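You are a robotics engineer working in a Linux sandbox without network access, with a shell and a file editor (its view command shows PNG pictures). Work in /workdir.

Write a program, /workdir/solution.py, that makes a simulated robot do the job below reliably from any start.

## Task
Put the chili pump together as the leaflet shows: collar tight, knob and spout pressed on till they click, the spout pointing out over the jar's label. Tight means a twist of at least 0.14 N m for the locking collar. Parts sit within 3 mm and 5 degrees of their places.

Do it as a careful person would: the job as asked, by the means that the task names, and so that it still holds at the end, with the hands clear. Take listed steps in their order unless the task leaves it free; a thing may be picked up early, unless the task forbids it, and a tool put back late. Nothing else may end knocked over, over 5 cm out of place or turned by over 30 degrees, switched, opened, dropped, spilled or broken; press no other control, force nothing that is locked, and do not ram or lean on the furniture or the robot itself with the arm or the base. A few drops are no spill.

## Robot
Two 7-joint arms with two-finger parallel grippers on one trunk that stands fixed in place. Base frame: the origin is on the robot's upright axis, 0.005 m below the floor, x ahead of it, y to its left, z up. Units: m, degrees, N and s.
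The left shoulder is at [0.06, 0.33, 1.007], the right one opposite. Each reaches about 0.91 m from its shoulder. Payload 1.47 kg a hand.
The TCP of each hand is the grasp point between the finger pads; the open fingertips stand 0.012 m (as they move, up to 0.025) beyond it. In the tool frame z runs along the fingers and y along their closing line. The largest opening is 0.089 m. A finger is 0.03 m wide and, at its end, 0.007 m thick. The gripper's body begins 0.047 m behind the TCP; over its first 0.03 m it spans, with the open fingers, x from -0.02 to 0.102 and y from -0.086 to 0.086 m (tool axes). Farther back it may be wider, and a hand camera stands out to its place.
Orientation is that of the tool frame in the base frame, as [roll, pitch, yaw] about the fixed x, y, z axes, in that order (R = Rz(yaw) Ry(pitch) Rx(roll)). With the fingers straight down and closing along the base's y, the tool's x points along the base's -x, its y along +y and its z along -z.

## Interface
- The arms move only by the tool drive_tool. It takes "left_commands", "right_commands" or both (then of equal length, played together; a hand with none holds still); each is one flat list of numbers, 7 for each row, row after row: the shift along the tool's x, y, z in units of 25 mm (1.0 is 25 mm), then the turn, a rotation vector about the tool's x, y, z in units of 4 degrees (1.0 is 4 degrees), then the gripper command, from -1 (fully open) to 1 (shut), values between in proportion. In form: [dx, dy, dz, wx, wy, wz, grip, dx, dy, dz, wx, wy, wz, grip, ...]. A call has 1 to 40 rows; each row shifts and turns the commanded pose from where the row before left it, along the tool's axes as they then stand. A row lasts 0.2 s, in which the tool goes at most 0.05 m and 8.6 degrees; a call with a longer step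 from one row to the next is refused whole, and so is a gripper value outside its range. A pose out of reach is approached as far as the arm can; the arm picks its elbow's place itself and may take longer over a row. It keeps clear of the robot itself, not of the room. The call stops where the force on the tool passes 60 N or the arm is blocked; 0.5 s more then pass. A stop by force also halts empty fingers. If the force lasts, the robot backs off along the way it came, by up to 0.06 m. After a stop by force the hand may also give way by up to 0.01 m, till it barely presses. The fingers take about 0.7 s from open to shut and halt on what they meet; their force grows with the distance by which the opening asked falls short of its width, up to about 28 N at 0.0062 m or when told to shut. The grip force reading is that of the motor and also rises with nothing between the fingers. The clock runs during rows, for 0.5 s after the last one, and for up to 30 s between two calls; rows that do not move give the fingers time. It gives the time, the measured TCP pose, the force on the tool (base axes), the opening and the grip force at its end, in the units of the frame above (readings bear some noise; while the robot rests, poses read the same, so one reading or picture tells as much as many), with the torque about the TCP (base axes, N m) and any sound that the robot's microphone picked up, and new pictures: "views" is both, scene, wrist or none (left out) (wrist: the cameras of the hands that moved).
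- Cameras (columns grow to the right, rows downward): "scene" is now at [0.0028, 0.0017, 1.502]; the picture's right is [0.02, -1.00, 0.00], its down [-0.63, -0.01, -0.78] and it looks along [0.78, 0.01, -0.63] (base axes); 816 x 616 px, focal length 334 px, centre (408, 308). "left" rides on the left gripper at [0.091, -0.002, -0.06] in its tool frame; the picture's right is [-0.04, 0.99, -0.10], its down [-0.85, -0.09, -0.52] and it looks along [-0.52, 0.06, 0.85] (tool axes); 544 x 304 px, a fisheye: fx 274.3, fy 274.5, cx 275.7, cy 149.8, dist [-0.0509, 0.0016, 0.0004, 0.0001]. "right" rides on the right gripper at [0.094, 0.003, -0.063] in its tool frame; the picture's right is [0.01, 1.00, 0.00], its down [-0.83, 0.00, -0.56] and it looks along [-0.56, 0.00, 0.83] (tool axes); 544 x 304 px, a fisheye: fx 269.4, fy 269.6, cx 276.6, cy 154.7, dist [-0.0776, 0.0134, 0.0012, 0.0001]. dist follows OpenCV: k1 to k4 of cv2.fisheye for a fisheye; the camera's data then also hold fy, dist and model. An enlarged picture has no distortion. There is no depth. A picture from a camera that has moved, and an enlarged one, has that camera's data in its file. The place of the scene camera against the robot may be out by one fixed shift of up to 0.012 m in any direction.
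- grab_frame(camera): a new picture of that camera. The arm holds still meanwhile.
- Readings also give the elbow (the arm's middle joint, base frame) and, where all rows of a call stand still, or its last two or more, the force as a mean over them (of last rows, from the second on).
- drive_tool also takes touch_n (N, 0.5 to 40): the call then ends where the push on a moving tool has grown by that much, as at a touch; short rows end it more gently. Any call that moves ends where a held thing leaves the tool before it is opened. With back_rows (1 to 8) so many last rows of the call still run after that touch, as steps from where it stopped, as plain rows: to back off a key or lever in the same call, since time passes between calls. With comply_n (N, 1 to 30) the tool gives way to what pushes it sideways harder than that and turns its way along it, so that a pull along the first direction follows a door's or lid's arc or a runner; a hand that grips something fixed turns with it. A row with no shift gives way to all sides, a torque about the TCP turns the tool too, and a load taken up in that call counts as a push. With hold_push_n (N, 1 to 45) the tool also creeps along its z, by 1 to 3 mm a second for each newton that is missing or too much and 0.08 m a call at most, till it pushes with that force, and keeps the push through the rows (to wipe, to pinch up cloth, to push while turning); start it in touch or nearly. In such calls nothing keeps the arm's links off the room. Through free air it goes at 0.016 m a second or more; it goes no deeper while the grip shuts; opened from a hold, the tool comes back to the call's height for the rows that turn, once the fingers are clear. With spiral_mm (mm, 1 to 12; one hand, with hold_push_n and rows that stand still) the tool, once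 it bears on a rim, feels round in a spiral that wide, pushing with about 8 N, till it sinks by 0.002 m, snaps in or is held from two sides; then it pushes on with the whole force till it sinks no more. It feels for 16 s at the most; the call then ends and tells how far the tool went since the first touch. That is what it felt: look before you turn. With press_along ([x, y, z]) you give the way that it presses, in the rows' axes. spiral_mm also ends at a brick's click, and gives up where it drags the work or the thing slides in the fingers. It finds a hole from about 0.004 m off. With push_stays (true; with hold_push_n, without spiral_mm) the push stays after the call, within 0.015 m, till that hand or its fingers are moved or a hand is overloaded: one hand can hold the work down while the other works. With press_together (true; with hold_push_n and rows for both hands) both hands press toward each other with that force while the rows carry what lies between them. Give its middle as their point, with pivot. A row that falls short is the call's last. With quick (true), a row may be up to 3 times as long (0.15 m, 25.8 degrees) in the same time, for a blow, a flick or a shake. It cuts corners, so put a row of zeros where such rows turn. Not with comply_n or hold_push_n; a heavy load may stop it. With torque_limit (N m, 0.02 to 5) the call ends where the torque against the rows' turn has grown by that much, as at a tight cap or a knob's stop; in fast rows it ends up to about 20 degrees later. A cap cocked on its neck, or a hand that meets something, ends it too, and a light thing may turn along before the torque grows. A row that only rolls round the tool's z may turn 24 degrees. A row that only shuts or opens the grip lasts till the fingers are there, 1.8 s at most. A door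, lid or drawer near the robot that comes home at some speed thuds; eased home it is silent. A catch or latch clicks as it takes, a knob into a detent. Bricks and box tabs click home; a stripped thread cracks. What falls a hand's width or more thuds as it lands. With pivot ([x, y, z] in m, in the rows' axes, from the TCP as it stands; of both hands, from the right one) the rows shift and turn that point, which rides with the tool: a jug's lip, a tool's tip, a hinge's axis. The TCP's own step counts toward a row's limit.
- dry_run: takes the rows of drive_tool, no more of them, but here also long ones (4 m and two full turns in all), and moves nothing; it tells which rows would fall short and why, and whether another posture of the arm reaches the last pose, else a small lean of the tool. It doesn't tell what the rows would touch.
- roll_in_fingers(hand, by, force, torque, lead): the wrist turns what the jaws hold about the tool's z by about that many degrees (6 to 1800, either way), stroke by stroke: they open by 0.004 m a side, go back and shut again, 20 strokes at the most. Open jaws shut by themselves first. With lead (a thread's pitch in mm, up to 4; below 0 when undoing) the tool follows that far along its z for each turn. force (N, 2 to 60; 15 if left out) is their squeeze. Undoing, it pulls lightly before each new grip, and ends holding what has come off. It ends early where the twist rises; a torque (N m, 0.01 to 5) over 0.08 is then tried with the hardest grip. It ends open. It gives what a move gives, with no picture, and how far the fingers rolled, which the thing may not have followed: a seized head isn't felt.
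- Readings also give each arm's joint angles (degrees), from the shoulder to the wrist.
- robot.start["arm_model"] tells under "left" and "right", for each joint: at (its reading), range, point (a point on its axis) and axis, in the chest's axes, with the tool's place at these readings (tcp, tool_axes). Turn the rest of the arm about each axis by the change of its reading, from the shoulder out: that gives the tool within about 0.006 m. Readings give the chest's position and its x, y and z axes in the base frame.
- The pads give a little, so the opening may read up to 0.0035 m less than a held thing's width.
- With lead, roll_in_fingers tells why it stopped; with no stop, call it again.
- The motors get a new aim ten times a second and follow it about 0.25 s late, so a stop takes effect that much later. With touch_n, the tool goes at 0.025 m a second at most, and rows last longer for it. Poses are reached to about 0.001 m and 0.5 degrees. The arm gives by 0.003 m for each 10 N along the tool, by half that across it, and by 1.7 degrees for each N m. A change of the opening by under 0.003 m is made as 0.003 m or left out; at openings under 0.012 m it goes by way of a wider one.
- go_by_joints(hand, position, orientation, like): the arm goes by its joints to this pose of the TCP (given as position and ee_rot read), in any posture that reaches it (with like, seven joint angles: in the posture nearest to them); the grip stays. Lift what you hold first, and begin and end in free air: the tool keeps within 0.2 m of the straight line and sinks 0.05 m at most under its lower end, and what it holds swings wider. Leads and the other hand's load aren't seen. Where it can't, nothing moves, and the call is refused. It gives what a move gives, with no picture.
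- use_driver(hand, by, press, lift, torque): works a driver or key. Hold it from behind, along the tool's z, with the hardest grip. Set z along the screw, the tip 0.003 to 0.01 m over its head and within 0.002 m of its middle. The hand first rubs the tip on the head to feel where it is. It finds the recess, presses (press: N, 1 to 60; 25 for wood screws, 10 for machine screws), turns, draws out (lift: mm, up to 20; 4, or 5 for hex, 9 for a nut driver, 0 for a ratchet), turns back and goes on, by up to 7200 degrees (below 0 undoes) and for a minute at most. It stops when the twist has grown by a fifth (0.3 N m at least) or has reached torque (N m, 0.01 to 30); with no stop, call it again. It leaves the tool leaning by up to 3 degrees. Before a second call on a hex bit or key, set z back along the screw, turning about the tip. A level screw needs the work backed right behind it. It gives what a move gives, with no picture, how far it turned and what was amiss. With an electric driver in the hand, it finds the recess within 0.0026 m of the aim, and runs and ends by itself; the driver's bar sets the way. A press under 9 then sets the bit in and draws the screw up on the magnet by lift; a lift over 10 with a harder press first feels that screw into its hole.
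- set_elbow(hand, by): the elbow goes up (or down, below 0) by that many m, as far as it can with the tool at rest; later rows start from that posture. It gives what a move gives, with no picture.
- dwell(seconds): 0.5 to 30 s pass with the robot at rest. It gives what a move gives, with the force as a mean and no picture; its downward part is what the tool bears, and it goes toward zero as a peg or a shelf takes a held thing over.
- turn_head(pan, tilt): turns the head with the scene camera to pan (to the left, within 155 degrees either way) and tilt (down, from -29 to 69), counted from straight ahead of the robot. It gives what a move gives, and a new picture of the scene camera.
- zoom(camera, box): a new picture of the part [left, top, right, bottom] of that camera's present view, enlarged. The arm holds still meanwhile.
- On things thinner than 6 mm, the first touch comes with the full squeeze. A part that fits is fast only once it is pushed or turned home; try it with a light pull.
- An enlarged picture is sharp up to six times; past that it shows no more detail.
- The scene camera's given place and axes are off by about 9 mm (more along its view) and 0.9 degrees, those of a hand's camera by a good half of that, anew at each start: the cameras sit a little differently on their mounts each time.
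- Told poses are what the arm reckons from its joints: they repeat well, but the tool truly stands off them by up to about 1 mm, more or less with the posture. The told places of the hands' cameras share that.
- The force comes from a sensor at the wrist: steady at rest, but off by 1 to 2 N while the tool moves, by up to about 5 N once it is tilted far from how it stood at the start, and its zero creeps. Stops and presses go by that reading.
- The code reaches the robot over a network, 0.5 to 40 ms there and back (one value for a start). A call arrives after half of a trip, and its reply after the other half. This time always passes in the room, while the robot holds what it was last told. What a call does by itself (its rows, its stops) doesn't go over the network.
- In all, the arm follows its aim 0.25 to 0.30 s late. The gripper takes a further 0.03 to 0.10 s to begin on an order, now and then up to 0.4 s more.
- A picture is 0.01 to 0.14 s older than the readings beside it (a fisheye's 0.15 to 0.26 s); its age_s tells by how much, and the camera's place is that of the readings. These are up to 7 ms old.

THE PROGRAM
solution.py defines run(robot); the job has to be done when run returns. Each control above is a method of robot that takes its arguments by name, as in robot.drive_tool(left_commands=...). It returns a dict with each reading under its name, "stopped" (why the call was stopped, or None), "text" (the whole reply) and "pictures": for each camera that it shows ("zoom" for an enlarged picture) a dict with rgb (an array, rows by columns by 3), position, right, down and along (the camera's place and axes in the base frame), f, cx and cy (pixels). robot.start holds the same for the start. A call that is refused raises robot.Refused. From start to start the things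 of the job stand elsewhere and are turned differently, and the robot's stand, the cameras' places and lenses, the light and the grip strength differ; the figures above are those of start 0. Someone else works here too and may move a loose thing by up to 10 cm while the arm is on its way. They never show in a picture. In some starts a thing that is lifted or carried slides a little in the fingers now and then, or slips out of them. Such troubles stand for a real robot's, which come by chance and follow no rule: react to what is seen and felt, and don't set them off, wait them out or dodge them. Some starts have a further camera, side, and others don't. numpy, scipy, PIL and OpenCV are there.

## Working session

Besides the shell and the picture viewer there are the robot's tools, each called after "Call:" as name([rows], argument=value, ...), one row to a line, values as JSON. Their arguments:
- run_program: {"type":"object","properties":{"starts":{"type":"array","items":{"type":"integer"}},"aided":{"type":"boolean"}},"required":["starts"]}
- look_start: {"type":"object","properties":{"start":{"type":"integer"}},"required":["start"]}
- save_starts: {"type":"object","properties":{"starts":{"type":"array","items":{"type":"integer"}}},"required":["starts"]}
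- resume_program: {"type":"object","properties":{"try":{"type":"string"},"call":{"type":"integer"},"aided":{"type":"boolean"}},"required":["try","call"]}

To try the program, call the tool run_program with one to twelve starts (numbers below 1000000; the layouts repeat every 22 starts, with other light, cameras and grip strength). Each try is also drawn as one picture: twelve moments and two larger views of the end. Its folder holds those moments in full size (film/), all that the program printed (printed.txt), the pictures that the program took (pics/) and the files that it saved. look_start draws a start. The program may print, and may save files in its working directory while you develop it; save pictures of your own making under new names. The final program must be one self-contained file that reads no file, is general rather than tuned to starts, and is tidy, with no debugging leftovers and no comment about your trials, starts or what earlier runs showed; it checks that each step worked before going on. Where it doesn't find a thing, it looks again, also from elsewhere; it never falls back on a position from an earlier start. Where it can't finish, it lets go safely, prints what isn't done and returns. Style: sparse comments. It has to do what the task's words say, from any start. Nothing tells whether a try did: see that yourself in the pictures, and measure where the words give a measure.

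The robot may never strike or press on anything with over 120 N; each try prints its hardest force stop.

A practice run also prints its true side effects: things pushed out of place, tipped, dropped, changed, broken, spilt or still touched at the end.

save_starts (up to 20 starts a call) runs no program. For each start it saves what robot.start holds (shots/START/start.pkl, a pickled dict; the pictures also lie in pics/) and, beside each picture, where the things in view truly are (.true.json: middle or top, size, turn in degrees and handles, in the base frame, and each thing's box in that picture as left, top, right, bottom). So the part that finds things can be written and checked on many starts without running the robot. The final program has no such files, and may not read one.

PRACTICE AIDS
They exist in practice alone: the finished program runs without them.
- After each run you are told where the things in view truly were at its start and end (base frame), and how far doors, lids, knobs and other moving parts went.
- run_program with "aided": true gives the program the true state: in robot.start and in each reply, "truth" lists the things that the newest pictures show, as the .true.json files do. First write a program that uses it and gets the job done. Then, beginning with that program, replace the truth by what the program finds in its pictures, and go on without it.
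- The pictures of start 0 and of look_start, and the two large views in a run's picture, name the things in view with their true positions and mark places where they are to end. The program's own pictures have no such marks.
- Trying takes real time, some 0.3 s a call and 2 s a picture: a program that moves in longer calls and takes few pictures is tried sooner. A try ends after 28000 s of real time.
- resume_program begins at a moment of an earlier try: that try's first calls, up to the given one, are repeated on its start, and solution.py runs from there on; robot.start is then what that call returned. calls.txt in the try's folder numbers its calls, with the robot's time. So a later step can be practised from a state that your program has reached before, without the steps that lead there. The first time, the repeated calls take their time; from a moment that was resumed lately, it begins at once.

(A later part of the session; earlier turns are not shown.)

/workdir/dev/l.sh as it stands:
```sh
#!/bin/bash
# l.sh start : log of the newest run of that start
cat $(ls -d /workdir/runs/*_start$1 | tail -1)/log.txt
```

Call:
run_program(starts=[21], aided=true)

```text
start 21: the program ran to its end; ended at 0 s after 0 calls; force stops 0; side effects: none; picture: runs/027_start21/film.png
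truly, at the start (base frame, m): pump jar middle [0.64, 0.215, 0.804], turned 158.0 degrees; pump body middle [0.632, 0.038, 0.832], turned -133.0 degrees; pump plunger middle [0.67, -0.069, 0.801], turned -78.0 degrees; locking collar middle [0.57, -0.038, 0.761], turned 44.0 degrees; plunger knob middle [0.692, -0.13, 0.763], turned 62.0 degrees; pump spout middle [0.614, -0.248, 0.75], turned 115.0 degrees
truly, at the end (base frame, m): pump jar middle [0.64, 0.215, 0.804], turned 158.0 degrees; pump body middle [0.632, 0.038, 0.832], turned -133.0 degrees; pump plunger middle [0.67, -0.069, 0.801], turned -78.0 degrees; locking collar middle [0.57, -0.038, 0.761], turned 44.0 degrees; plunger knob middle [0.692, -0.13, 0.763], turned 62.0 degrees; pump spout middle [0.614, -0.248, 0.75], turned 115.0 degrees
CRASH KeyError('board')
```

```bash
cd /workdir; dev/l.sh 21 > /tmp/l; grep "TROUB\|heard" /tmp/l | cut -c1-200; awk '/advance spout/{g=1} g&&/look_at/{f=1} f' /tmp/l | cut -c1-200 | grep -v "best_guess\|travel\|pick w\|place w\|push_n': 12\|push_n': 20" | sed -n 1,100p; tail -5 /tmp/l
```

```text
  File "solution.py", line 716, in level
    return self.things['board'].at[2]
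           ~~~~~~~~~~~^^^^^^^^^
KeyError: 'board'
```

```bash
cd /workdir && wc -l src/* && cat src/a_geom.py src/b_shapes.py
```

```text
  254 src/a_geom.py
  112 src/b_shapes.py
  134 src/c_fit.py
   98 src/d_search.py
   92 src/e_arm.py
  113 src/f_world.py
  265 src/g_plan.py
  141 src/h_rig.py
  211 src/i_eyes.py
  487 src/j_job.py
 1907 total
"""Assembles the chili pump: body, plunger, collar, knob and spout, in the leaflet's order.

Parts are found by matching their outlines in the pictures, and every move is checked
against a model of the arms and of what was seen. Units: metres, degrees, newtons.
"""
import contextlib
import copy
import functools
import itertools
import re

import cv2
import numpy as np
from scipy.linalg import block_diag
from scipy.spatial import ConvexHull
from scipy.spatial.transform import Rotation

UP = np.array([0.0, 0.0, 1.0])


# ---------------------------------------------------------------- poses

def pose(rot=None, at=(0, 0, 0)):
    T = np.eye(4)
    T[:3, 3] = at
    if rot is not None:
        T[:3, :3] = rot
    return T


def shift(x=0.0, y=0.0, z=0.0):
    return pose(at=(x, y, z))


def turn(axis, degrees):
    c, s = np.cos(np.radians(degrees)), np.sin(np.radians(degrees))
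    i, j = {'x': (1, 2), 'y': (2, 0), 'z': (0, 1)}[axis]
    T = np.eye(4)
    T[i, i], T[i, j], T[j, i], T[j, j] = c, -s, s, c
    return T


def spins(degrees):
    return np.array([turn('z', a) for a in degrees])


def inv(T):
    return np.linalg.inv(T)


def apply(T, points):
    """The points as placed by one pose, or by each of many."""
    return np.asarray(points) @ np.swapaxes(T[..., :3, :3], -1, -2) + (T[:3, 3] if T.ndim == 2 else T[..., None, :3, 3])


def norm(v):
    return np.sqrt(np.sum(np.square(v), axis=-1))


def unit(v):
    return np.asarray(v) / (norm(v)[..., None] + 1e-12)


def wrap(degrees):
    return (degrees + 180) % 360 - 180


def heading(v):
    return np.degrees(np.arctan2(v[1], v[0]))


def angle(a, b):
    return np.degrees(np.arccos(np.clip(np.sum(unit(a) * unit(b), axis=-1), -1, 1)))


def rotation(vector):
    return Rotation.from_rotvec(vector).as_matrix()


def rotvec(R):
    return Rotation.from_matrix(R).as_rotvec()


def swing(a, b):
    """The shortest rotation vector that takes direction a to direction b."""
    return unit(np.cross(a, b)) * np.radians(angle(a, b))


def nudged(T, step):
    return pose(rotation(step[3:]) @ T[:3, :3], T[:3, 3] + step[:3])


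def offset(T, origin):
    return np.r_[T[:3, 3] - origin[:3, 3], rotvec(T[:3, :3] @ origin[:3, :3].T)]


def levelled(T):
    return pose(rotation(swing(T[:3, 2], UP)) @ T[:3, :3], T[:3, 3])


# ---------------------------------------------------------------- shapes

class Shape:
    """Boxes and cylinders, with sample points of the edges that a camera can see on them."""

    def __init__(self, spacing):
        self.spacing = spacing
        self.frames = np.zeros((0, 4, 4))
        self.halves = np.zeros((0, 3))
        self.round = np.zeros(0, bool)
        self.edges = np.zeros((0, 7))  # point, direction, signed radius of a limb about it

    def solid(self, T, half, is_round=False):
        self.frames = np.concatenate([self.frames, [inv(T)]])
        self.halves = np.vstack([self.halves, half])
        self.round = np.append(self.round, is_round)
        return self

    def line(self, a, b, radius=0.0):
        a, b = np.array(a, float), np.array(b, float)
        n = max(1, round(norm(b - a) / self.spacing))
        rows = [[*(a + (b - a) * (i + 0.5) / n), *unit(b - a), radius] for i in range(n)]
        self.edges = np.vstack([self.edges, rows])
        return self

    def ring(self, radius, z, x=0.0, y=0.0):
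        turns = np.linspace(0, 2 * np.pi, max(12, round(2 * np.pi * radius / self.spacing)), endpoint=False)
        rows = [[x + radius * c, y + radius * s, z, -s, c, 0, 0] for c, s in zip(np.cos(turns), np.sin(turns))]
        self.edges = np.vstack([self.edges, rows])
        return self

    def rectangle(self, half_x, half_y, z, y=0.0, corner=0.003):
        for s in (-1, 1):
            self.line((s * half_x, y - half_y + corner, z), (s * half_x, y + half_y - corner, z))
            self.line((corner - half_x, y + s * half_y, z), (half_x - corner, y + s * half_y, z))
        return self

    def block(self, xs, ys, zs):
        ends = np.array([xs, ys, zs], float)
        return self.solid(shift(*ends.mean(1)), np.ptp(ends, axis=1) / 2)

    def rod(self, a, b, radius, outline=True):
        a, b = np.array(a, float), np.array(b, float)
        self.solid(pose(rotation(swing(UP, b - a)), (a + b) / 2), [radius, radius, norm(b - a) / 2], True)
        return self.line(a, b, radius).line(a, b, -radius) if outline else self

    def drum(self, radius, low, high, x=0.0, y=0.0):
        return self.rod((x, y, low), (x, y, high), radius).ring(radius, low, x, y).ring(radius, high, x, y)

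    def joined(self, other, T):
        both = copy.copy(self)
        both.frames = np.concatenate([self.frames, other.frames @ inv(T)])
        both.halves, both.round = np.vstack([self.halves, other.halves]), np.append(self.round, other.round)
        edges = np.c_[apply(T, other.edges[:, :3]), other.edges[:, 3:6] @ T[:3, :3].T, other.edges[:, 6]]
        both.edges = np.vstack([self.edges, edges])
        return both

    def local(self, points):
        return points @ self.frames[:, :3, :3].transpose(0, 2, 1) + self.frames[:, None, :3, 3]

    def distance(self, points):
        """Signed distance of points, given in the shape's frame."""
        p = np.abs(self.local(points))
        p[self.round, :, 0] = np.hypot(p[self.round, :, 0], p[self.round, :, 1])
        p[self.round, :, 1] = -1
        p -= self.halves[:, None]
        return (norm(np.maximum(p, 0)) + np.minimum(p.max(-1), 0)).min(0)

    def hides(self, points, eye, grow):
        p = self.local(points)
        d = self.local(eye[None]) - p
        d[np.abs(d) < 1e-9] = 1e-9
        half = np.maximum(self.halves + grow, 1e-4)[:, None]
        near, far = (-np.sign(d) * half - p) / d, (np.sign(d) * half - p) / d
        flat_p, flat_d = p[self.round, :, :2], d[self.round, :, :2]
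        a, b = (flat_d ** 2).sum(-1), (flat_p * flat_d).sum(-1)
        root = np.sqrt(np.maximum(b * b - a * ((flat_p ** 2).sum(-1) - half[self.round, :, 0] ** 2), 0))
        near[self.round, :, :2] = ((-b - root) / a)[..., None]
        far[self.round, :, :2] = ((-b + root) / a)[..., None]
        return (np.minimum(far.min(-1), 1) > np.maximum(near.max(-1), 0)).any(0)

    def outline(self, eye):
        """Edge points as seen from the eye; those of round limbs move to the silhouette."""
        points, along, radius = self.edges[:, :3], self.edges[:, 3:6], self.edges[:, 6:]
        toward = eye - points
        toward -= along * (toward * along).sum(1, keepdims=True)
        sine = np.minimum(np.abs(radius) / (norm(toward)[:, None] + 1e-9), 1)
        toward = unit(toward)
        return points + np.abs(radius) * sine * toward + radius * np.sqrt(1 - sine ** 2) * np.cross(along, toward)

    def skin(self, spacing):
        """Points all over the surface."""
        found = []
        for frame, half, is_round in zip(self.frames, self.halves, self.round):
            xs, ys, zs = (np.linspace(-h, h, int(np.ceil(2 * h / spacing)) + 1) for h in half)
            if is_round:
                turns = np.linspace(0, 2 * np.pi, max(8, int(2 * np.pi * half[0] / spacing)), endpoint=False)
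                p = [(half[0] * np.cos(a), half[0] * np.sin(a), z) for a in turns for z in zs]
                p = np.array(p + [(0, 0, -half[2]), (0, 0, half[2])])
            else:
                p = np.array(list(itertools.product(xs, ys, zs)))
                p = p[(np.abs(p) > half - 1e-9).any(1)]
            found.append(apply(inv(frame), p))
        found = np.vstack(found)
        return found[self.distance(found) > -0.001]

    def hull(self):
        return self.skin(1)

    def middle(self):
        return (self.hull.min(0) + self.hull.max(0)) / 2

    def radius(self):
        return norm(self.hull - self.middle).max()

    def points(self):
        return self.skin(0.003 + self.radius / 8)


class Thing:
    """A shape at a pose, with how far that pose may be off (x, y, z, then degrees about them)."""

    def __init__(self, name, shape, T, doubt=(0.01, 0.01, 0.01, 10, 10, 10)):
        self.name, self.shape, self.pose, self.doubt = name, shape, T, doubt
        self.doubt_axes = np.eye(3)

    @property
    def at(self):
        return self.pose[:3, 3]

    @property
    def middle(self):
        return self.point(self.shape.middle)

    def point(self, local):
        return apply(self.pose, local)

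    def stiffness(self):
        axes = np.kron(np.eye(2), self.doubt_axes) / (np.r_[self.doubt[:3], np.radians(self.doubt[3:])] + 1e-6)
        return axes @ axes.T

    def distance(self, points):
        return self.shape.distance(apply(inv(self.pose), points))

    def hides(self, points, eye, grow):
        back = inv(self.pose)
        hidden = norm(np.cross(unit(points - eye), self.middle - eye)) < 1.1 * self.shape.radius
        if hidden.any():
            hidden[hidden] = self.shape.hides(apply(back, points[hidden]), apply(back, eye), grow)
        return hidden


# Each part's frame has z up as assembled. The label, the nipple and the spout lie toward -y.
JAR_HEIGHT = 0.125
LIP, PLATE_UNDER, PLATE_TOP, BARREL_TOP = 0.103, 0.109, 0.112, 0.162
BARREL_Y, NIPPLE_Y = 0.025, -0.035
NIPPLE_FOOT, NIPPLE_TOP = 0.117, 0.130
BOARD_HALF, BOARD_TOP = (0.125, 0.09), 0.010
BOARD_PEGS = ((0.0175, 0.028, 0.020, 0.045), (0.0058, 0.026, 0.095, 0.050), (0.005, 0.034, 0.095, -0.015))
ORDER = ('body', 'plunger', 'collar', 'knob', 'spout')
ROUND = ('plunger', 'collar', 'knob')
ON_ITS_SIDE = [turn('y', 99), turn('y', -99)]  # how the spout lies
# The body's place is given against the jar, the others' against the body.
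SEATS = {'body': shift(z=JAR_HEIGHT - PLATE_UNDER), 'plunger': shift(0, BARREL_Y, 0.113),
         'collar': shift(0, BARREL_Y, 0.149), 'knob': shift(0, BARREL_Y, 0.200), 'spout': shift(0, NIPPLE_Y, NIPPLE_FOOT)}
# How far above its place a part begins to enter.
ENTRY = {'body': PLATE_UNDER, 'plunger': 0.050, 'collar': 0.063, 'knob': 0.012, 'spout': 0.013}
SPOUT_PATH = np.array([(0, y, z) for y, z in [
    (0, 24), (0, 44.3), (-1.1, 49.3), (-4.1, 53.3), (-8.5, 55.8), (-13.5, 56.2),
    (-53.4, 51.1), (-57.1, 50), (-60.1, 47.9), (-62.4, 45), (-63.7, 41.5), (-66, 30)]]) / 1000


def jar_shape():
    shape = Shape(0.003).block((-0.048, 0.048), (-0.068, 0.068), (0, 0.003))
    shape.rectangle(0.0498, 0.0698, 0.1245, corner=0.006).rectangle(0.0479, 0.0679, 0.1245, corner=0.006)
    shape.rectangle(0.05, 0.07, 0.0005, corner=0.006)
    for s in (-1, 1):
        shape.block((s * 0.0498, s * 0.0479), (-0.067, 0.067), (0, 0.1245))
        shape.block((-0.047, 0.047), (s * 0.0698, s * 0.0679), (0, 0.1245))
        for t in (-1, 1):
            shape.rod((s * 0.045, t * 0.065, 0.003), (s * 0.045, t * 0.065, 0.122), 0.005)
    return shape


def body_shape():
    shape = Shape(0.004).block((-0.0277, 0.0277), (-0.0517, 0.0477), (0, 0.0137))
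    shape.rectangle(0.0277, 0.0497, 0.0005, -0.002).rectangle(0.0277, 0.0497, 0.0137, -0.002)
    shape.rod((0, BARREL_Y, 0.014), (0, BARREL_Y, LIP), 0.016).rod((0, NIPPLE_Y, 0.014), (0, NIPPLE_Y, LIP), 0.007)
    shape.block((-0.046, 0.046), (-0.066, 0.066), (LIP, PLATE_UNDER))
    shape.block((-0.0517, 0.0517), (-0.0717, 0.0717), (PLATE_UNDER + 0.0003, PLATE_TOP - 0.0003))
    shape.rectangle(0.0517, 0.0717, PLATE_UNDER + 0.0003).rectangle(0.0517, 0.0717, PLATE_TOP - 0.0003)
    shape.spacing = 0.002
    shape.drum(0.016, PLATE_TOP, BARREL_TOP, 0, BARREL_Y).ring(0.0128, BARREL_TOP, 0, BARREL_Y)
    shape.spacing = 0.0015
    shape.drum(0.011, PLATE_TOP, NIPPLE_FOOT, 0, NIPPLE_Y)
    shape.rod((0, NIPPLE_Y, NIPPLE_FOOT), (0, NIPPLE_Y, NIPPLE_TOP - 0.001), 0.006)
    return shape.ring(0.006, NIPPLE_FOOT, 0, NIPPLE_Y).ring(0.0057, NIPPLE_TOP, 0, NIPPLE_Y)


def plunger_shape():
    shape = Shape(0.002).drum(0.012, 0.0005, 0.010).drum(0.012, 0.042, 0.045)
    shape.rod((0, 0, 0.010), (0, 0, 0.042), 0.0085, False)
    return shape.rod((0, 0, 0.045), (0, 0, 0.099), 0.004).ring(0.0036, 0.0996)


def collar_shape():
    return Shape(0.002).drum(0.022, 0, 0.019).ring(0.0046, 0.019).ring(0.017, 0)


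def knob_shape():
    return Shape(0.002).drum(0.018, 0, 0.0175).rod((0, 0, 0.0175), (0, 0, 0.022), 0.011, False).ring(0.005, 0)


def spout_shape():
    shape = Shape(0.002).drum(0.011, 0, 0.020).ring(0.0077, 0).rod((0, 0, 0.02), (0, 0, 0.024), 0.006, False)
    for a, b in zip(SPOUT_PATH, SPOUT_PATH[1:]):
        shape.rod(a, b, 0.00495)
    return shape


def board_shape():
    shape = Shape(0.006).block((-0.1245, 0.1245), (-0.0895, 0.0895), (0, BOARD_TOP - 0.0003))
    shape.rectangle(0.1245, 0.0895, BOARD_TOP - 0.001, corner=0.006).rectangle(0.1245, 0.0895, 0, corner=0.006)
    shape.spacing = 0.003
    for radius, top, x, y in BOARD_PEGS:
        shape.drum(radius, BOARD_TOP, top, x, y)
    return shape


def leaflet_shape():
    shape = Shape(0.008).block((-0.21, 0.21), (0.002, 0.19), (0, 0.002))
    sheet = shift(z=0.002) @ turn('x', 60)
    shape.solid(sheet @ shift(0, 0.151, -0.002), (0.21, 0.151, 0.002))
    for x, top in ((-0.21, 0.302), (-0.105, 0.27), (0, 0.27), (0.105, 0.27), (0.21, 0.302)):
        shape.line(*apply(sheet, [(x, 0, 0), (x, top, 0)]))
    for y in (0, 0.302):
        shape.line(*apply(sheet, [(-0.21, y, 0), (0.21, y, 0)]))
    return shape.line((0.21, 0, 0.002), (0.21, 0.19, 0.002)).line((-0.21, 0.19, 0.002), (0.21, 0.19, 0.002))


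def fingertip(width):
    """How far the fingertips stand beyond the TCP: they swing on links as they close."""
    return np.sqrt(0.055 ** 2 - (width / 2 - 0.009) ** 2) - 0.030


def finger_outline(width):
    shape, tip = Shape(0.0011), fingertip(width)
    for s in (-1, 1):
        pad, plate, back = s * width / 2, s * (width / 2 + 0.00691), s * (width / 2 + 0.01391)
        shape.block((-0.014, 0.015), (pad + s * 0.0003, plate), (tip - 0.044, tip - 0.0015))
        shape.line((-0.01434, pad, tip - 0.036), (-0.01434, pad, tip - 0.006))
        shape.line((-0.011, pad, tip - 0.00036), (0.011, pad, tip - 0.00036))
        shape.line((0.01607, plate, tip - 0.014), (0.01607, plate, tip - 0.004))
        shape.line((0.015, pad + s * 0.0025, tip - 0.0003), (0.015, pad + s * 0.006, tip - 0.0003))
        shape.line((0.008, back, tip - 0.028), (0.008, back, tip - 0.012))
        shape.line((0.007, pad + s * 0.010, tip - 0.0092), (0.007, pad + s * 0.0135, tip - 0.0092))
    return shape


SHAPES = {'jar': jar_shape(), 'body': body_shape(), 'plunger': plunger_shape(), 'collar': collar_shape(),
          'knob': knob_shape(), 'spout': spout_shape(), 'board': board_shape(), 'leaflet': leaflet_shape()}
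SHAPES['pump'] = SHAPES['jar'].joined(SHAPES['body'], SEATS['body'])
```

```bash
cd /workdir && cat src/e_arm.py src/f_world.py
```

```text
# ---------------------------------------------------------------- arms

OPEN = 0.089
DOWN = turn('x', 180)


class Gripper:
    """The gripper at one opening. Its housing is to keep more distance from things than its fingers."""

    def __init__(self, width):
        self.shape, half, tip = Shape(1), width / 2, fingertip(width)
        for s in (-1, 1):
            self.shape.block((-0.015, 0.015), (s * half, s * (half + 0.007)), (tip - 0.045, tip))
            self.shape.block((-0.009, 0.009), (s * half, s * (half + 0.014)), (tip - 0.045, tip - 0.009))
        fingers = self.shape.skin(0.0076)
        for s in (-1, 1):
            self.shape.block((-0.017, 0.017), (s * (half + 0.004), s * (half + 0.028)), (-0.05, tip - 0.042))
        self.shape.block((-0.012, 0.012), (-half - 0.042, half + 0.042), (-0.085, -0.045))
        self.shape.block((-0.024, 0.024), (-0.055, 0.055), (-0.08, -0.047))
        self.shape.block((-0.06, 0.038), (-0.052, 0.052), (-0.15, -0.078))
        self.shape.rod((0, 0, -0.15), (0, 0, -0.29), 0.046, False)
        self.screen = copy.copy(self.shape)
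        self.shape.block((0.078, 0.114), (-0.022, 0.022), (-0.088, -0.048))
        self.shape.rod((0.095, 0, -0.085), (0.04, 0, -0.135), 0.015, False)
        housing = self.shape.skin(0.022)
        self.points = np.vstack([fingers, housing[housing[:, 2] < tip - 0.0455]])
        self.corners = self.shape.skin(0.15)


@functools.lru_cache(None)
def gripper(millimetres):
    return Gripper(millimetres / 1000)


class Arm:
    """What an arm can reach with its elbow up, reckoned from the robot's own model of it."""

    def __init__(self, name, start):
        model = start['arm_model'][name]
        chest = pose(np.transpose(start['chest axes']), start['chest position'])
        points, axes = np.array(model['point']), np.array(model['axis'])
        along = unit(model['tcp'] - points[6])
        self.name, self.shoulder = name, apply(chest, points[1])
        self.chest, self.points, self.axes, self.angles = chest, points, axes, np.array(model['at'])
        self.upper, self.fore = norm(points[3] - points[1]), norm(points[4] - points[3])
        self.length, self.crank = (model['tcp'] - points[4]) @ along, norm(np.cross(points[6] - points[4], along))
        self.kink = np.arcsin(norm(np.cross(axes[4], unit(points[4] - points[3]))))
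        self.roll_sign = np.sign(axes[6] @ along)
        side = np.sign(self.shoulder[1])
        self.rest = shift(*self.shoulder + (0.28, 0, 0.14)) @ turn('z', side * 140) @ DOWN

    def posture(self, tools):
        """For tool poses: elbow, wrist, stretch (1 is straight), and the last three joints' angles."""
        along = tools[..., :3, 2]
        hub = tools[..., :3, 3] - self.length * along - self.shoulder
        forearm = unit(hub) - 0.4 * UP
        for _ in range(4):
            outward = unit(forearm - along * (forearm * along).sum(-1, keepdims=True))
            wrist = hub - self.crank * outward
            span, line, level = norm(wrist)[..., None], unit(wrist), unit(np.cross(UP, wrist))
            rise = np.cross(line, level)
            part = np.clip((span ** 2 + self.upper ** 2 - self.fore ** 2) / (2 * span), -self.upper, self.upper)
            height = np.sqrt(self.upper ** 2 - part ** 2)
            dip = np.arctan2(height, span - part) + self.kink
            forearm = line * np.cos(dip) - rise * np.sin(dip)
        roll = np.degrees(np.arctan2(-(tools[..., :3, 1] * outward).sum(-1), (tools[..., :3, 0] * outward).sum(-1)))
        return (self.shoulder + line * part + rise * height, self.shoulder + wrist, span[..., 0] / (self.upper + self.fore),
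                angle(np.cross(forearm, along), level), angle(forearm, along), roll)

    def strain(self, tools, slack=0):
        """A cost for each tool pose, infinite where it is out of reach. Slack (0 to 1) uses up the margins."""
        _, _, stretch, twist, bend, roll = self.posture(tools)
        cost = ((np.maximum(stretch - 0.92, 0) / 0.07) ** 2 + (twist / 150) ** 2 + (np.maximum(35 - bend, 0) / 25) ** 2
                + (roll / 190) ** 4 + (angle(tools[..., :3, 2], -UP) / 55) ** 2)
        fine = ((0.45 < stretch) & (stretch < 0.982 + 0.012 * slack) & (twist < 140 + 15 * slack)
                & (bend > 12 - 5 * slack) & (bend < 135 + 10 * slack) & (np.abs(roll) < 157 + 11 * slack))
        return np.where(fine, cost, np.inf)

    def links(self, angles):
        """The upper arm and the forearm at these joint angles."""
        T, joints, axes = self.chest, [], []
        for point, axis, change in zip(self.points, self.axes, np.radians(angles - self.angles)):
            joints.append(apply(T, point))
            axes.append(T[:3, :3] @ axis)
            T = T @ pose(rotation(change * axis), point) @ shift(*-point)
        bends = [joints[k] + axes[k] * (axes[k] @ (joints[3] - joints[k])) for k in (2, 4)]
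        spine, shape = [joints[1], bends[0], joints[3], bends[1], joints[4]], Shape(1)
        for a, b, radius in zip(spine, spine[1:], (0.09, 0.07, 0.07, 0.07)):
            shape.rod(a + 0.05 * unit(a - b), b + 0.05 * unit(b - a), radius, False)
        return Thing(self.name + ' arm', shape, np.eye(4))


# ---------------------------------------------------------------- what is where

class Trouble(Exception):
    pass


def make(name, T):
    return Thing(name, SHAPES[name], T)


def inside(outline, points):
    """How far points lie inside a convex outline, seen from above."""
    return -(points[..., :2] @ outline[:, :2].T + outline[:, 2]).max(-1)


class World:
    def __init__(self):
        self.things = {}
        self.fitted = []  # the parts that sit in their places
        self.table = self.room = None

    @property
    def level(self):
        return self.things['board'].at[2]

    def set_table(self, corners, own_space):
        """The hands stay over the table, or in the robot's own space."""
        self.table, self.room = ConvexHull(corners).equations, ConvexHull(corners + own_space).equations

    def besides(self, *names):
        return [thing for thing in self.things.values() if thing.name not in names]

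    def tall(self, *names):
        return [thing for thing in self.besides(*names) if thing.middle[2] + thing.shape.radius > self.level + 0.13]

    def seat(self, name):
        return self.things['jar' if name == 'body' else 'body'].pose @ SEATS[name]

    def reseat(self):
        """The jar and the fitted parts go by where the body was seen."""
        for name in self.fitted[1:]:
            self.things[name] = make(name, self.seat(name))
        if self.fitted:
            self.things['jar'] = make('jar', self.things['body'].pose @ inv(SEATS['body']))

    def misfit(self, name):
        """How the part stands against its place: sideways, too high, tilted, turned."""
        T = inv(self.seat(name)) @ self.things[name].pose
        probe = UP * (PLATE_UNDER if name == 'body' else 0.005)
        away = apply(T, probe) - probe
        return norm(away[:2]), away[2], angle(T[:3, 2], UP), 0 if name in ROUND else heading(T[:3, 0])

    def entered(self, name):
        sideways, high, tilt, yaw = self.misfit(name)
        if name == 'body':
            return sideways < 0.02 and -0.006 < high < 0.03 and abs(yaw) < 30
        return sideways < 0.006 and -0.006 < high < ENTRY[name] - 0.003 and tilt < 20

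    def rise(self, name):
        """How far above its place a part has to be brought before it is lowered."""
        return self.misfit(name)[1] + 0.004 if self.entered(name) else ENTRY[name] + 0.016

    def clearance(self, points, things):
        flat = points.reshape(-1, 3)
        free = np.full(len(flat), 0.05)
        if self.room is not None:
            free = np.minimum.reduce([free, flat[:, 2] - self.level, inside(self.room, flat) + 0.03])
        for thing in things:
            near = norm(flat - thing.middle) < thing.shape.radius + 0.05
            free[near] = np.minimum(free[near], thing.distance(flat[near]))
        return free.reshape(points.shape[:-1])

    def hand_clearance(self, tools, points, things):
        margin = np.clip((-points[:, 2] - 0.02) / 6, 0, 0.015)
        return (self.clearance(apply(tools, points), things) - margin).min(-1)

    def forearm_clear(self, arm, tools, things):
        elbow, wrist = arm.posture(tools)[:2]
        points = np.stack([wrist + share * (elbow - wrist) - 0.03 * UP for share in (0, 0.15, 0.3, 0.45)], 1)
        return np.all([thing.distance(points.reshape(-1, 3)).reshape(-1, 4) > 0.055 for thing in things], axis=(0, 2))

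    def ground(self, centre, radius, step):
        """A grid of spots on the table and on the board."""
        ticks = np.arange(-radius, radius, step)
        spots = np.stack(np.meshgrid(centre[0] + ticks, centre[1] + ticks, [self.level]), -1).reshape(-1, 3)
        spots = spots[inside(self.table, spots) > -0.02]
        spots[:, 2] += BOARD_TOP * (self.past_board(spots) < 0)
        return spots

    def rest_on_table(self, name):
        """A part that lies on the table or the board tells their height better than a look from afar."""
        part, board = self.things[name], self.things['board']
        points = part.point(part.shape.points)
        high = (points[:, 2] - self.level - BOARD_TOP * (self.past_board(points) < -0.004)).min()
        if abs(high) < 0.007:
            board.pose = shift(z=high) @ board.pose

    def past_board(self, spots):
        return (np.abs(apply(inv(self.things['board'].pose), spots)[:, :2]) - BOARD_HALF).max(1)

    def free_spots(self, name):
        """Flat spots with room for a part, and how much room is to spare at each."""
        footprint = {'body': 0.06, 'spout': 0.052}.get(name, 0.024)
        spots = self.ground(self.things['board'].at, 0.5, 0.015)
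        room = np.minimum(inside(self.table, spots) - 0.03, 3 * (np.abs(self.past_board(spots)) - footprint) + footprint)
        for thing, height in itertools.product(self.besides(name, 'board'), (0.01, 0.11)):
            room = np.minimum(room, thing.distance(spots + height * UP) - 0.035 * (name == 'body'))
        for radius, _, x, y in BOARD_PEGS:
            room = np.minimum(room, norm(spots - self.things['board'].point((x, y, BOARD_TOP))) - radius)
        room -= footprint
        return spots[room > 0.015], room[room > 0.015]
```

```bash
cd /workdir && cat src/g_plan.py
```

```text
# ---------------------------------------------------------------- choosing grasps and ways

SPARE = 0.012  # the fingers open this much wider than a part
STANDOFF, LIFT = 0.06, 0.035


class Grasps:
    """Tool poses in a part's frame, with the width that each grips and a cost."""

    def __init__(self, rows):
        self.poses, self.widths, self.costs = (np.array(column) for column in zip(*rows))

    def cheapest(self, cost, count):
        kept = np.argsort(cost)[:max(1, min(count, np.isfinite(cost).sum()))]
        return Grasps(zip(self.poses[kept], self.widths[kept], self.costs[kept]))

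    def free(self):
        return Grasps(zip(self.poses, self.widths, 0 * self.costs))


def pinches(handle, width, half_length, depths, azimuths, extra=lambda azimuth: 0):
    """The ways to pinch a cylinder that lies along the handle's z."""
    line = np.outer(np.linspace(-half_length, half_length, 15), UP)
    for tilt, aside, depth in itertools.product(range(-140, 141, 10), (-0.008, -0.004, 0, 0.004, 0.008), depths):
        pad = turn('y', tilt) @ DOWN @ shift(aside, 0, depth)
        x, _, z = apply(inv(pad), line).T
        covered = np.mean((np.abs(x) < 0.0135) & (z < -0.001) & (z > -0.04))
        cost = 3 * (1 - covered) ** 2 + 15 * abs(aside) + 0.3 * (1 - depth / max(depths))
        for azimuth in azimuths:
            yield handle @ turn('z', azimuth) @ pad @ shift(z=-fingertip(width)), width, cost + extra(azimuth)


def opened(width):
    return gripper(round((width + SPARE) * 1000))


@functools.lru_cache(None)
def grasps_of(name):
    shallow = (0.003, 0.0055, 0.008)
    if name == 'body':  # it swings in the fingers unless they close along its long side
        rows = pinches(shift(0, BARREL_Y, 0.143), 0.032, 0.019, (0.012, 0.02), range(0, 360, 20),
                       lambda azimuth: 7 * abs(np.sin(np.radians(azimuth))))
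    elif name == 'spout':
        tube = pose(rotation(swing(UP, SPOUT_PATH[6] - SPOUT_PATH[5])), SPOUT_PATH[5:7].mean(0))
        rows = [*pinches(shift(z=0.012), 0.022, 0.008, (0.001, *shallow), np.add.outer((0, 180), (-30, -15, 0, 15, 30, 90)).ravel()),
                *pinches(tube, 0.010, 0.012, (0.003,), (0, 180), lambda azimuth: 3)]
    else:
        height, width, half_length, depths = {'plunger': (0.088, 0.008, 0.012, (0.004, 0.008, 0.014)),
                                              'collar': (0.011, 0.044, 0.008, shallow),
                                              'knob': (0.011, 0.036, 0.007, shallow)}[name]
        rows = pinches(shift(z=height), width, half_length, depths, [0])
    return Grasps([row for row in rows if SHAPES[name].distance(apply(row[0], opened(row[1]).points)).min() > 0.003])


def twins(name, T):
    """The poses that look the same as this one."""
    if name not in ROUND:
        return T[None]
    start = heading(T[2]) if abs(T[2, 2]) < 0.9 else 0
    return T @ spins(start + np.arange(0, 360, 15))


class Options:
    """Tool poses and costs: a row for each pose of a part, a column for each grasp. The costs are hopeful till checked."""

    def __init__(self, tools, cost, widths):
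        self.tools, self.cost, self.widths = tools, cost, widths
        self.checked = np.zeros(cost.shape, bool)

    def joined(self, other):
        return Options(np.vstack([self.tools, other.tools]), np.vstack([self.cost, other.cost]), self.widths)


class Choice:
    def __init__(self, cost=np.inf, arm=None, tools=(), width=None):
        self.cost, self.arm, self.tools, self.width = cost, arm, tools, width


def best_of(choices, complaint):
    best = min(choices, key=lambda choice: choice.cost)
    if not best.arm:
        raise Trouble(complaint)
    return best


class Planner:
    def __init__(self, world, arms):
        self.world, self.arms = world, arms

    def options(self, arm, name, poses, grasps, rise=LIFT, extra=0, slack=0):
        """Grasps of a part in several poses, with room to rise from there. Slack uses up the margins."""
        tools = poses[:, None] @ grasps.poses
        cost = np.where(tools[..., 2, 2] < -0.25 + 0.15 * slack, grasps.costs + np.reshape(extra, (-1, 1)), np.inf)
        for move, ease, weight in ((lambda T: T, 0, 0.6), (lambda T: shift(z=rise) @ T, 0.2, 0.4), (backed, 0.4, 0.01)):
            left = np.isfinite(cost)
            cost[left] += weight * arm.strain(move(tools[left]), ease + 0.5 * slack)
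        cost[left] += np.where(self.world.forearm_clear(arm, tools[left], self.world.tall(name)), 0, np.inf)
        for width in np.unique(grasps.widths):
            left = np.isfinite(cost) & (grasps.widths == width)
            free = self.world.hand_clearance(closing(tools[left], width), opened(width).corners, self.world.besides(name))
            cost[left] += np.where(free > 0.001 - 0.004 * slack, np.maximum(1 - free / 0.004, 0) ** 2, np.inf)
        return Options(tools, cost, grasps.widths)

    def tightness(self, name, tool, width, slack=0):
        """A cost for how close the opened hand comes to things on its way in."""
        way = np.array([backed(tool, distance) for distance in (0, 0.012, 0.03, STANDOFF)])
        free = self.world.hand_clearance(way, opened(width).points, self.world.besides(name))
        if free.min() < 0.001 - 0.004 * slack:
            return np.inf
        return 1.5 * max(1 - free[1:].min() / 0.01, 0) ** 2 + 2 * max(1 - free[0] / 0.0025, 0)

    def choose(self, arm, name, *stages, slack=0):
        """The grasp that is cheapest over all the stages, with its tool pose in each. Only the leaders are checked."""
        for _ in range(300):
            totals = sum(stage.cost.min(0) for stage in stages)
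            leaders = [column for column in np.argsort(totals)[:6] if np.isfinite(totals[column])]
            cells = [(stage, (stage.cost[:, column].argmin(), column)) for column in leaders for stage in stages]
            if not leaders:
                break
            if all(stage.checked[cell] for stage, cell in cells[:len(stages)]):
                tools = [stage.tools[cell] for stage, cell in cells[:len(stages)]]
                return Choice(totals[leaders[0]], arm, tools, stages[0].widths[leaders[0]])
            for stage, cell in cells:
                if not stage.checked[cell]:
                    stage.cost[cell] += self.tightness(name, stage.tools[cell], stage.widths[cell[1]], slack)
                    stage.checked[cell] = True
        return Choice()

    def at_pump(self, arm, name, grasps, slack=0):
        """The ways to set a part on the pump. The spout can be turned afterwards."""
        poses, extra = twins(name, self.world.seat(name)), 0
        if name == 'spout':
            yaws = np.arange(-105, 106, 15)
            poses, extra = poses @ spins(yaws), 0.8 * (yaws != 0) + np.abs(yaws) / 90
        return self.options(arm, name, poses, grasps, self.world.rise(name), extra, slack)

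    def stopovers(self, name):
        """Poses on the table from which some hand can take the part to the pump, and what that costs."""
        spots, room = self.world.free_spots(name)
        grasps, part = grasps_of(name), self.world.things[name]
        distances = np.array([norm((spots - arm.shoulder)[:, :2]) for arm in self.arms])
        crowding = 3 * np.maximum(0.045 - room, 0) + np.maximum(0.12 - inside(self.world.table, spots), 0)
        wish, chosen = 0.6 * distances.max(0) + 0.4 * distances.min(0) + crowding, []
        while len(chosen) < 8 and np.isfinite(wish).any():
            chosen.append(wish.argmin())
            wish[norm(spots - spots[chosen[-1]]) < 0.07] = np.inf
        pump_costs = {arm: self.at_pump(arm, name, grasps).cost.min(0) for arm in self.arms}
        stops = []
        for tilt in rests(name, True) + [turn('y', 90)] * (name in ROUND and bool(part.pose[2, 2] < 0.5)):
            lying, rolls = resting(SHAPES[name], tilt), name in ROUND and tilt[2, 2] < 0.5
            blocked = [apply(twins(name, lying) @ grasp, opened(width).corners)[..., 2].min(1).max() < 0.001
                       for grasp, width in zip(grasps.poses, grasps.widths)]
            holds = {arm: grasps.cheapest(np.where(blocked, np.inf, cost), 250) for arm, cost in pump_costs.items()}
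            ends = {arm: self.at_pump(arm, name, holds[arm].free()) for arm in self.arms}
            for k, spin in itertools.product(chosen, spins(range(0, 360, 15 if rolls or name not in ROUND else 360))):
                poses, onward = twins(name, shift(*spots[k]) @ spin @ lying), np.inf
                for arm in self.arms:
                    picks = self.options(arm, name, poses, holds[arm])
                    onward = min(onward, self.choose(arm, name, picks, ends[arm]).cost)
                stops += [(T, onward + 1.5 + 3 * rolls + 10 * crowding[k]) for T in poses if np.isfinite(onward)]
        return np.reshape([T for T, _ in stops], (-1, 4, 4)), np.array([cost for _, cost in stops])

    def route(self, name, holds, picks, slack=0):
        """The best way to the pump with one of these grasps or, if that is awkward, to a stopover."""
        ends = {arm: self.at_pump(arm, name, grasps, slack) for arm, grasps in holds.items()}
        choices = [self.choose(arm, name, *picks[arm], ends[arm], slack=slack) for arm in holds]
        if min(choice.cost for choice in choices) > (9 if name == 'spout' else 4) + 4 * slack:
            poses, costs = self.stopovers(name)
            for arm, grasps in holds.items():
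                stops = ends[arm].joined(self.options(arm, name, poses, grasps, LIFT, costs, slack))
                choices.append(self.choose(arm, name, *picks[arm], stops, slack=slack))
        return best_of(choices, f'no hand can bring the {name} to the pump')

    def pick(self, name):
        """How to take a part so that it can be brought on its way."""
        self.world.rest_on_table(name)
        part, grasps, holds, picks = self.world.things[name], grasps_of(name), {}, {}
        for arm in self.arms:
            cost = self.options(arm, name, twins(name, part.pose), grasps).cost.min(0)
            if name == 'body':
                cost += arm.strain(lifted(part) @ grasps.poses)
            kept = grasps.cheapest(cost, 600)
            holds[arm], picks[arm] = kept.free(), [self.options(arm, name, twins(name, part.pose), kept)]
        return self.route(name, holds, picks)

    def place(self, load):
        """The tool pose at which to set the held part down, and whether that is on the pump."""
        tool, = self.route(load.name, {load.arm: Grasps([(load.grasp, load.width, 0)])}, {load.arm: []}, 1).tools
        return tool, norm((tool @ inv(load.grasp) - self.world.seat(load.name))[:3, 3]) < 0.001

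    def lay_aside(self, load):
        """The tool pose at which to lay the held part on a free spot nearby."""
        spots, _ = self.world.free_spots(load.name)
        spots = spots[np.argsort(norm(spots - self.world.things[load.name].at))[:60:6]]
        poses = np.array([shift(*spot) @ resting(SHAPES[load.name], spin @ tilt)
                          for spot in spots for tilt in rests(load.name, True) for spin in spins(range(0, 360, 20))])
        options = self.options(load.arm, load.name, poses, Grasps([(load.grasp, load.width, 0)]), slack=1)
        return best_of([self.choose(load.arm, load.name, options, slack=1)], f'there is no room for the {load.name}').tools[0]

    def way(self, arm, start, roll, goal, points, things, upright):
        """Tool poses from start to goal that keep the points, which ride with the tool, clear of things."""
        a, b = coordinates(start, upright), coordinates(goal, upright)
        b[6] = a[6] + wrap(b[6] - a[6])
        ends = self.world.hand_clearance(np.array([start, goal]), points, things)
        low = min(a[2], b[2])
        safe = max(min(max(a[2], b[2]), self.world.level + 0.3) - low, 0)  # things may have been moved meanwhile
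        routes = []
        for lap, lift, pull, lean in itertools.product((0, -360 * np.sign(b[6] - a[6])), (safe, 0, 0.04, 0.08, 0.13, 0.2, 0.28),
                                                       (0, 0.06, 0.13, 0.22), (1, 0)):
            keys = np.array([a, a, b, b])
            keys[2:, 6] += lap
            keys[1:3, :2] -= pull * unit(keys[1:3, :2] - arm.shoulder[:2]) * (norm(keys[1:3, None, :2] - arm.shoulder[:2]) > 0.4)
            keys[1:3, 2] = np.maximum(keys[1:3, 2], low + lift)
            keys[1:3, 3:6] *= lean
            detour = 2 * pull + abs(lap) / 1000 + 0.2 * (1 - lean) + 1.2 * max(safe - lift, 0)
            routes.append((norm(np.diff(keys[:, :3], axis=0)).sum() + detour, keys))
        for _, keys in sorted(routes, key=lambda route: route[0]):
            tools = traced(keys, upright)
            fine = np.isfinite(arm.strain(tools, 1)) & self.world.forearm_clear(arm, tools, things)
            first = fine.argmax()
            if first < 25 and fine[first:].all() and arm.posture(tools[first])[5] * roll > -120 ** 2:
                some = tools[::3]
                near_ends = [end + 0.15 * norm(some[:, :3, 3] - T[:3, 3]) for end, T in zip(ends, (start, goal))]
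                wanted = np.minimum(np.minimum(*near_ends), 0.025) - 0.003
                if all((self.world.hand_clearance(some[k::4], points, things) > wanted[k::4]).all() for k in range(4)):
                    return tools
        raise Trouble('there is no clear way')


def backed(tools, distance=STANDOFF):
    return tools @ shift(z=-distance)


def closing(tools, width):
    """Where the opened hand would reach as far as the fingertips do once they are closed on the part."""
    return tools @ shift(z=fingertip(width) - fingertip(width + SPARE))


def lifted(part):
    """The part's pose when just picked up. The body is also stood upright, about its lowest point."""
    if part.name != 'body':
        return shift(z=LIFT) @ part.pose
    points = part.point(part.shape.points)
    low = points[points[:, 2] < points[:, 2].min() + 0.004].mean(0)
    T = shift(*low) @ pose(rotation(swing(part.pose[:3, 2], UP))) @ shift(*-low) @ part.pose
    return shift(z=LIFT + points[:, 2].min() - apply(T, part.shape.points)[:, 2].min()) @ T


def coordinates(tool, upright):
    """Place, lean and spin of a tool pose; upright is the tool's turn when there is neither lean nor spin."""
    R = tool[:3, :3] @ upright[:3, :3].T
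    lean = swing(UP, R[:, 2])
    return np.r_[tool[:3, 3], lean, heading(rotation(-lean) @ R[:, 0])]


def traced(keys, upright):
    """Tool poses along the key coordinates, about 5 mm or 1.5 degrees apart."""
    rows = [keys[0]]
    for a, b in zip(keys, keys[1:]):
        change = b - a
        steps = max(norm(change[:3]) / 0.005, (np.degrees(norm(change[3:6])) + abs(change[6])) / 1.5)
        rows += list(np.linspace(a, b, int(np.ceil(steps)) + 1)[1:])
    return np.array([pose(rotation(row[3:6]) @ (turn('z', row[6]) @ upright)[:3, :3], row[:3]) for row in rows])
```

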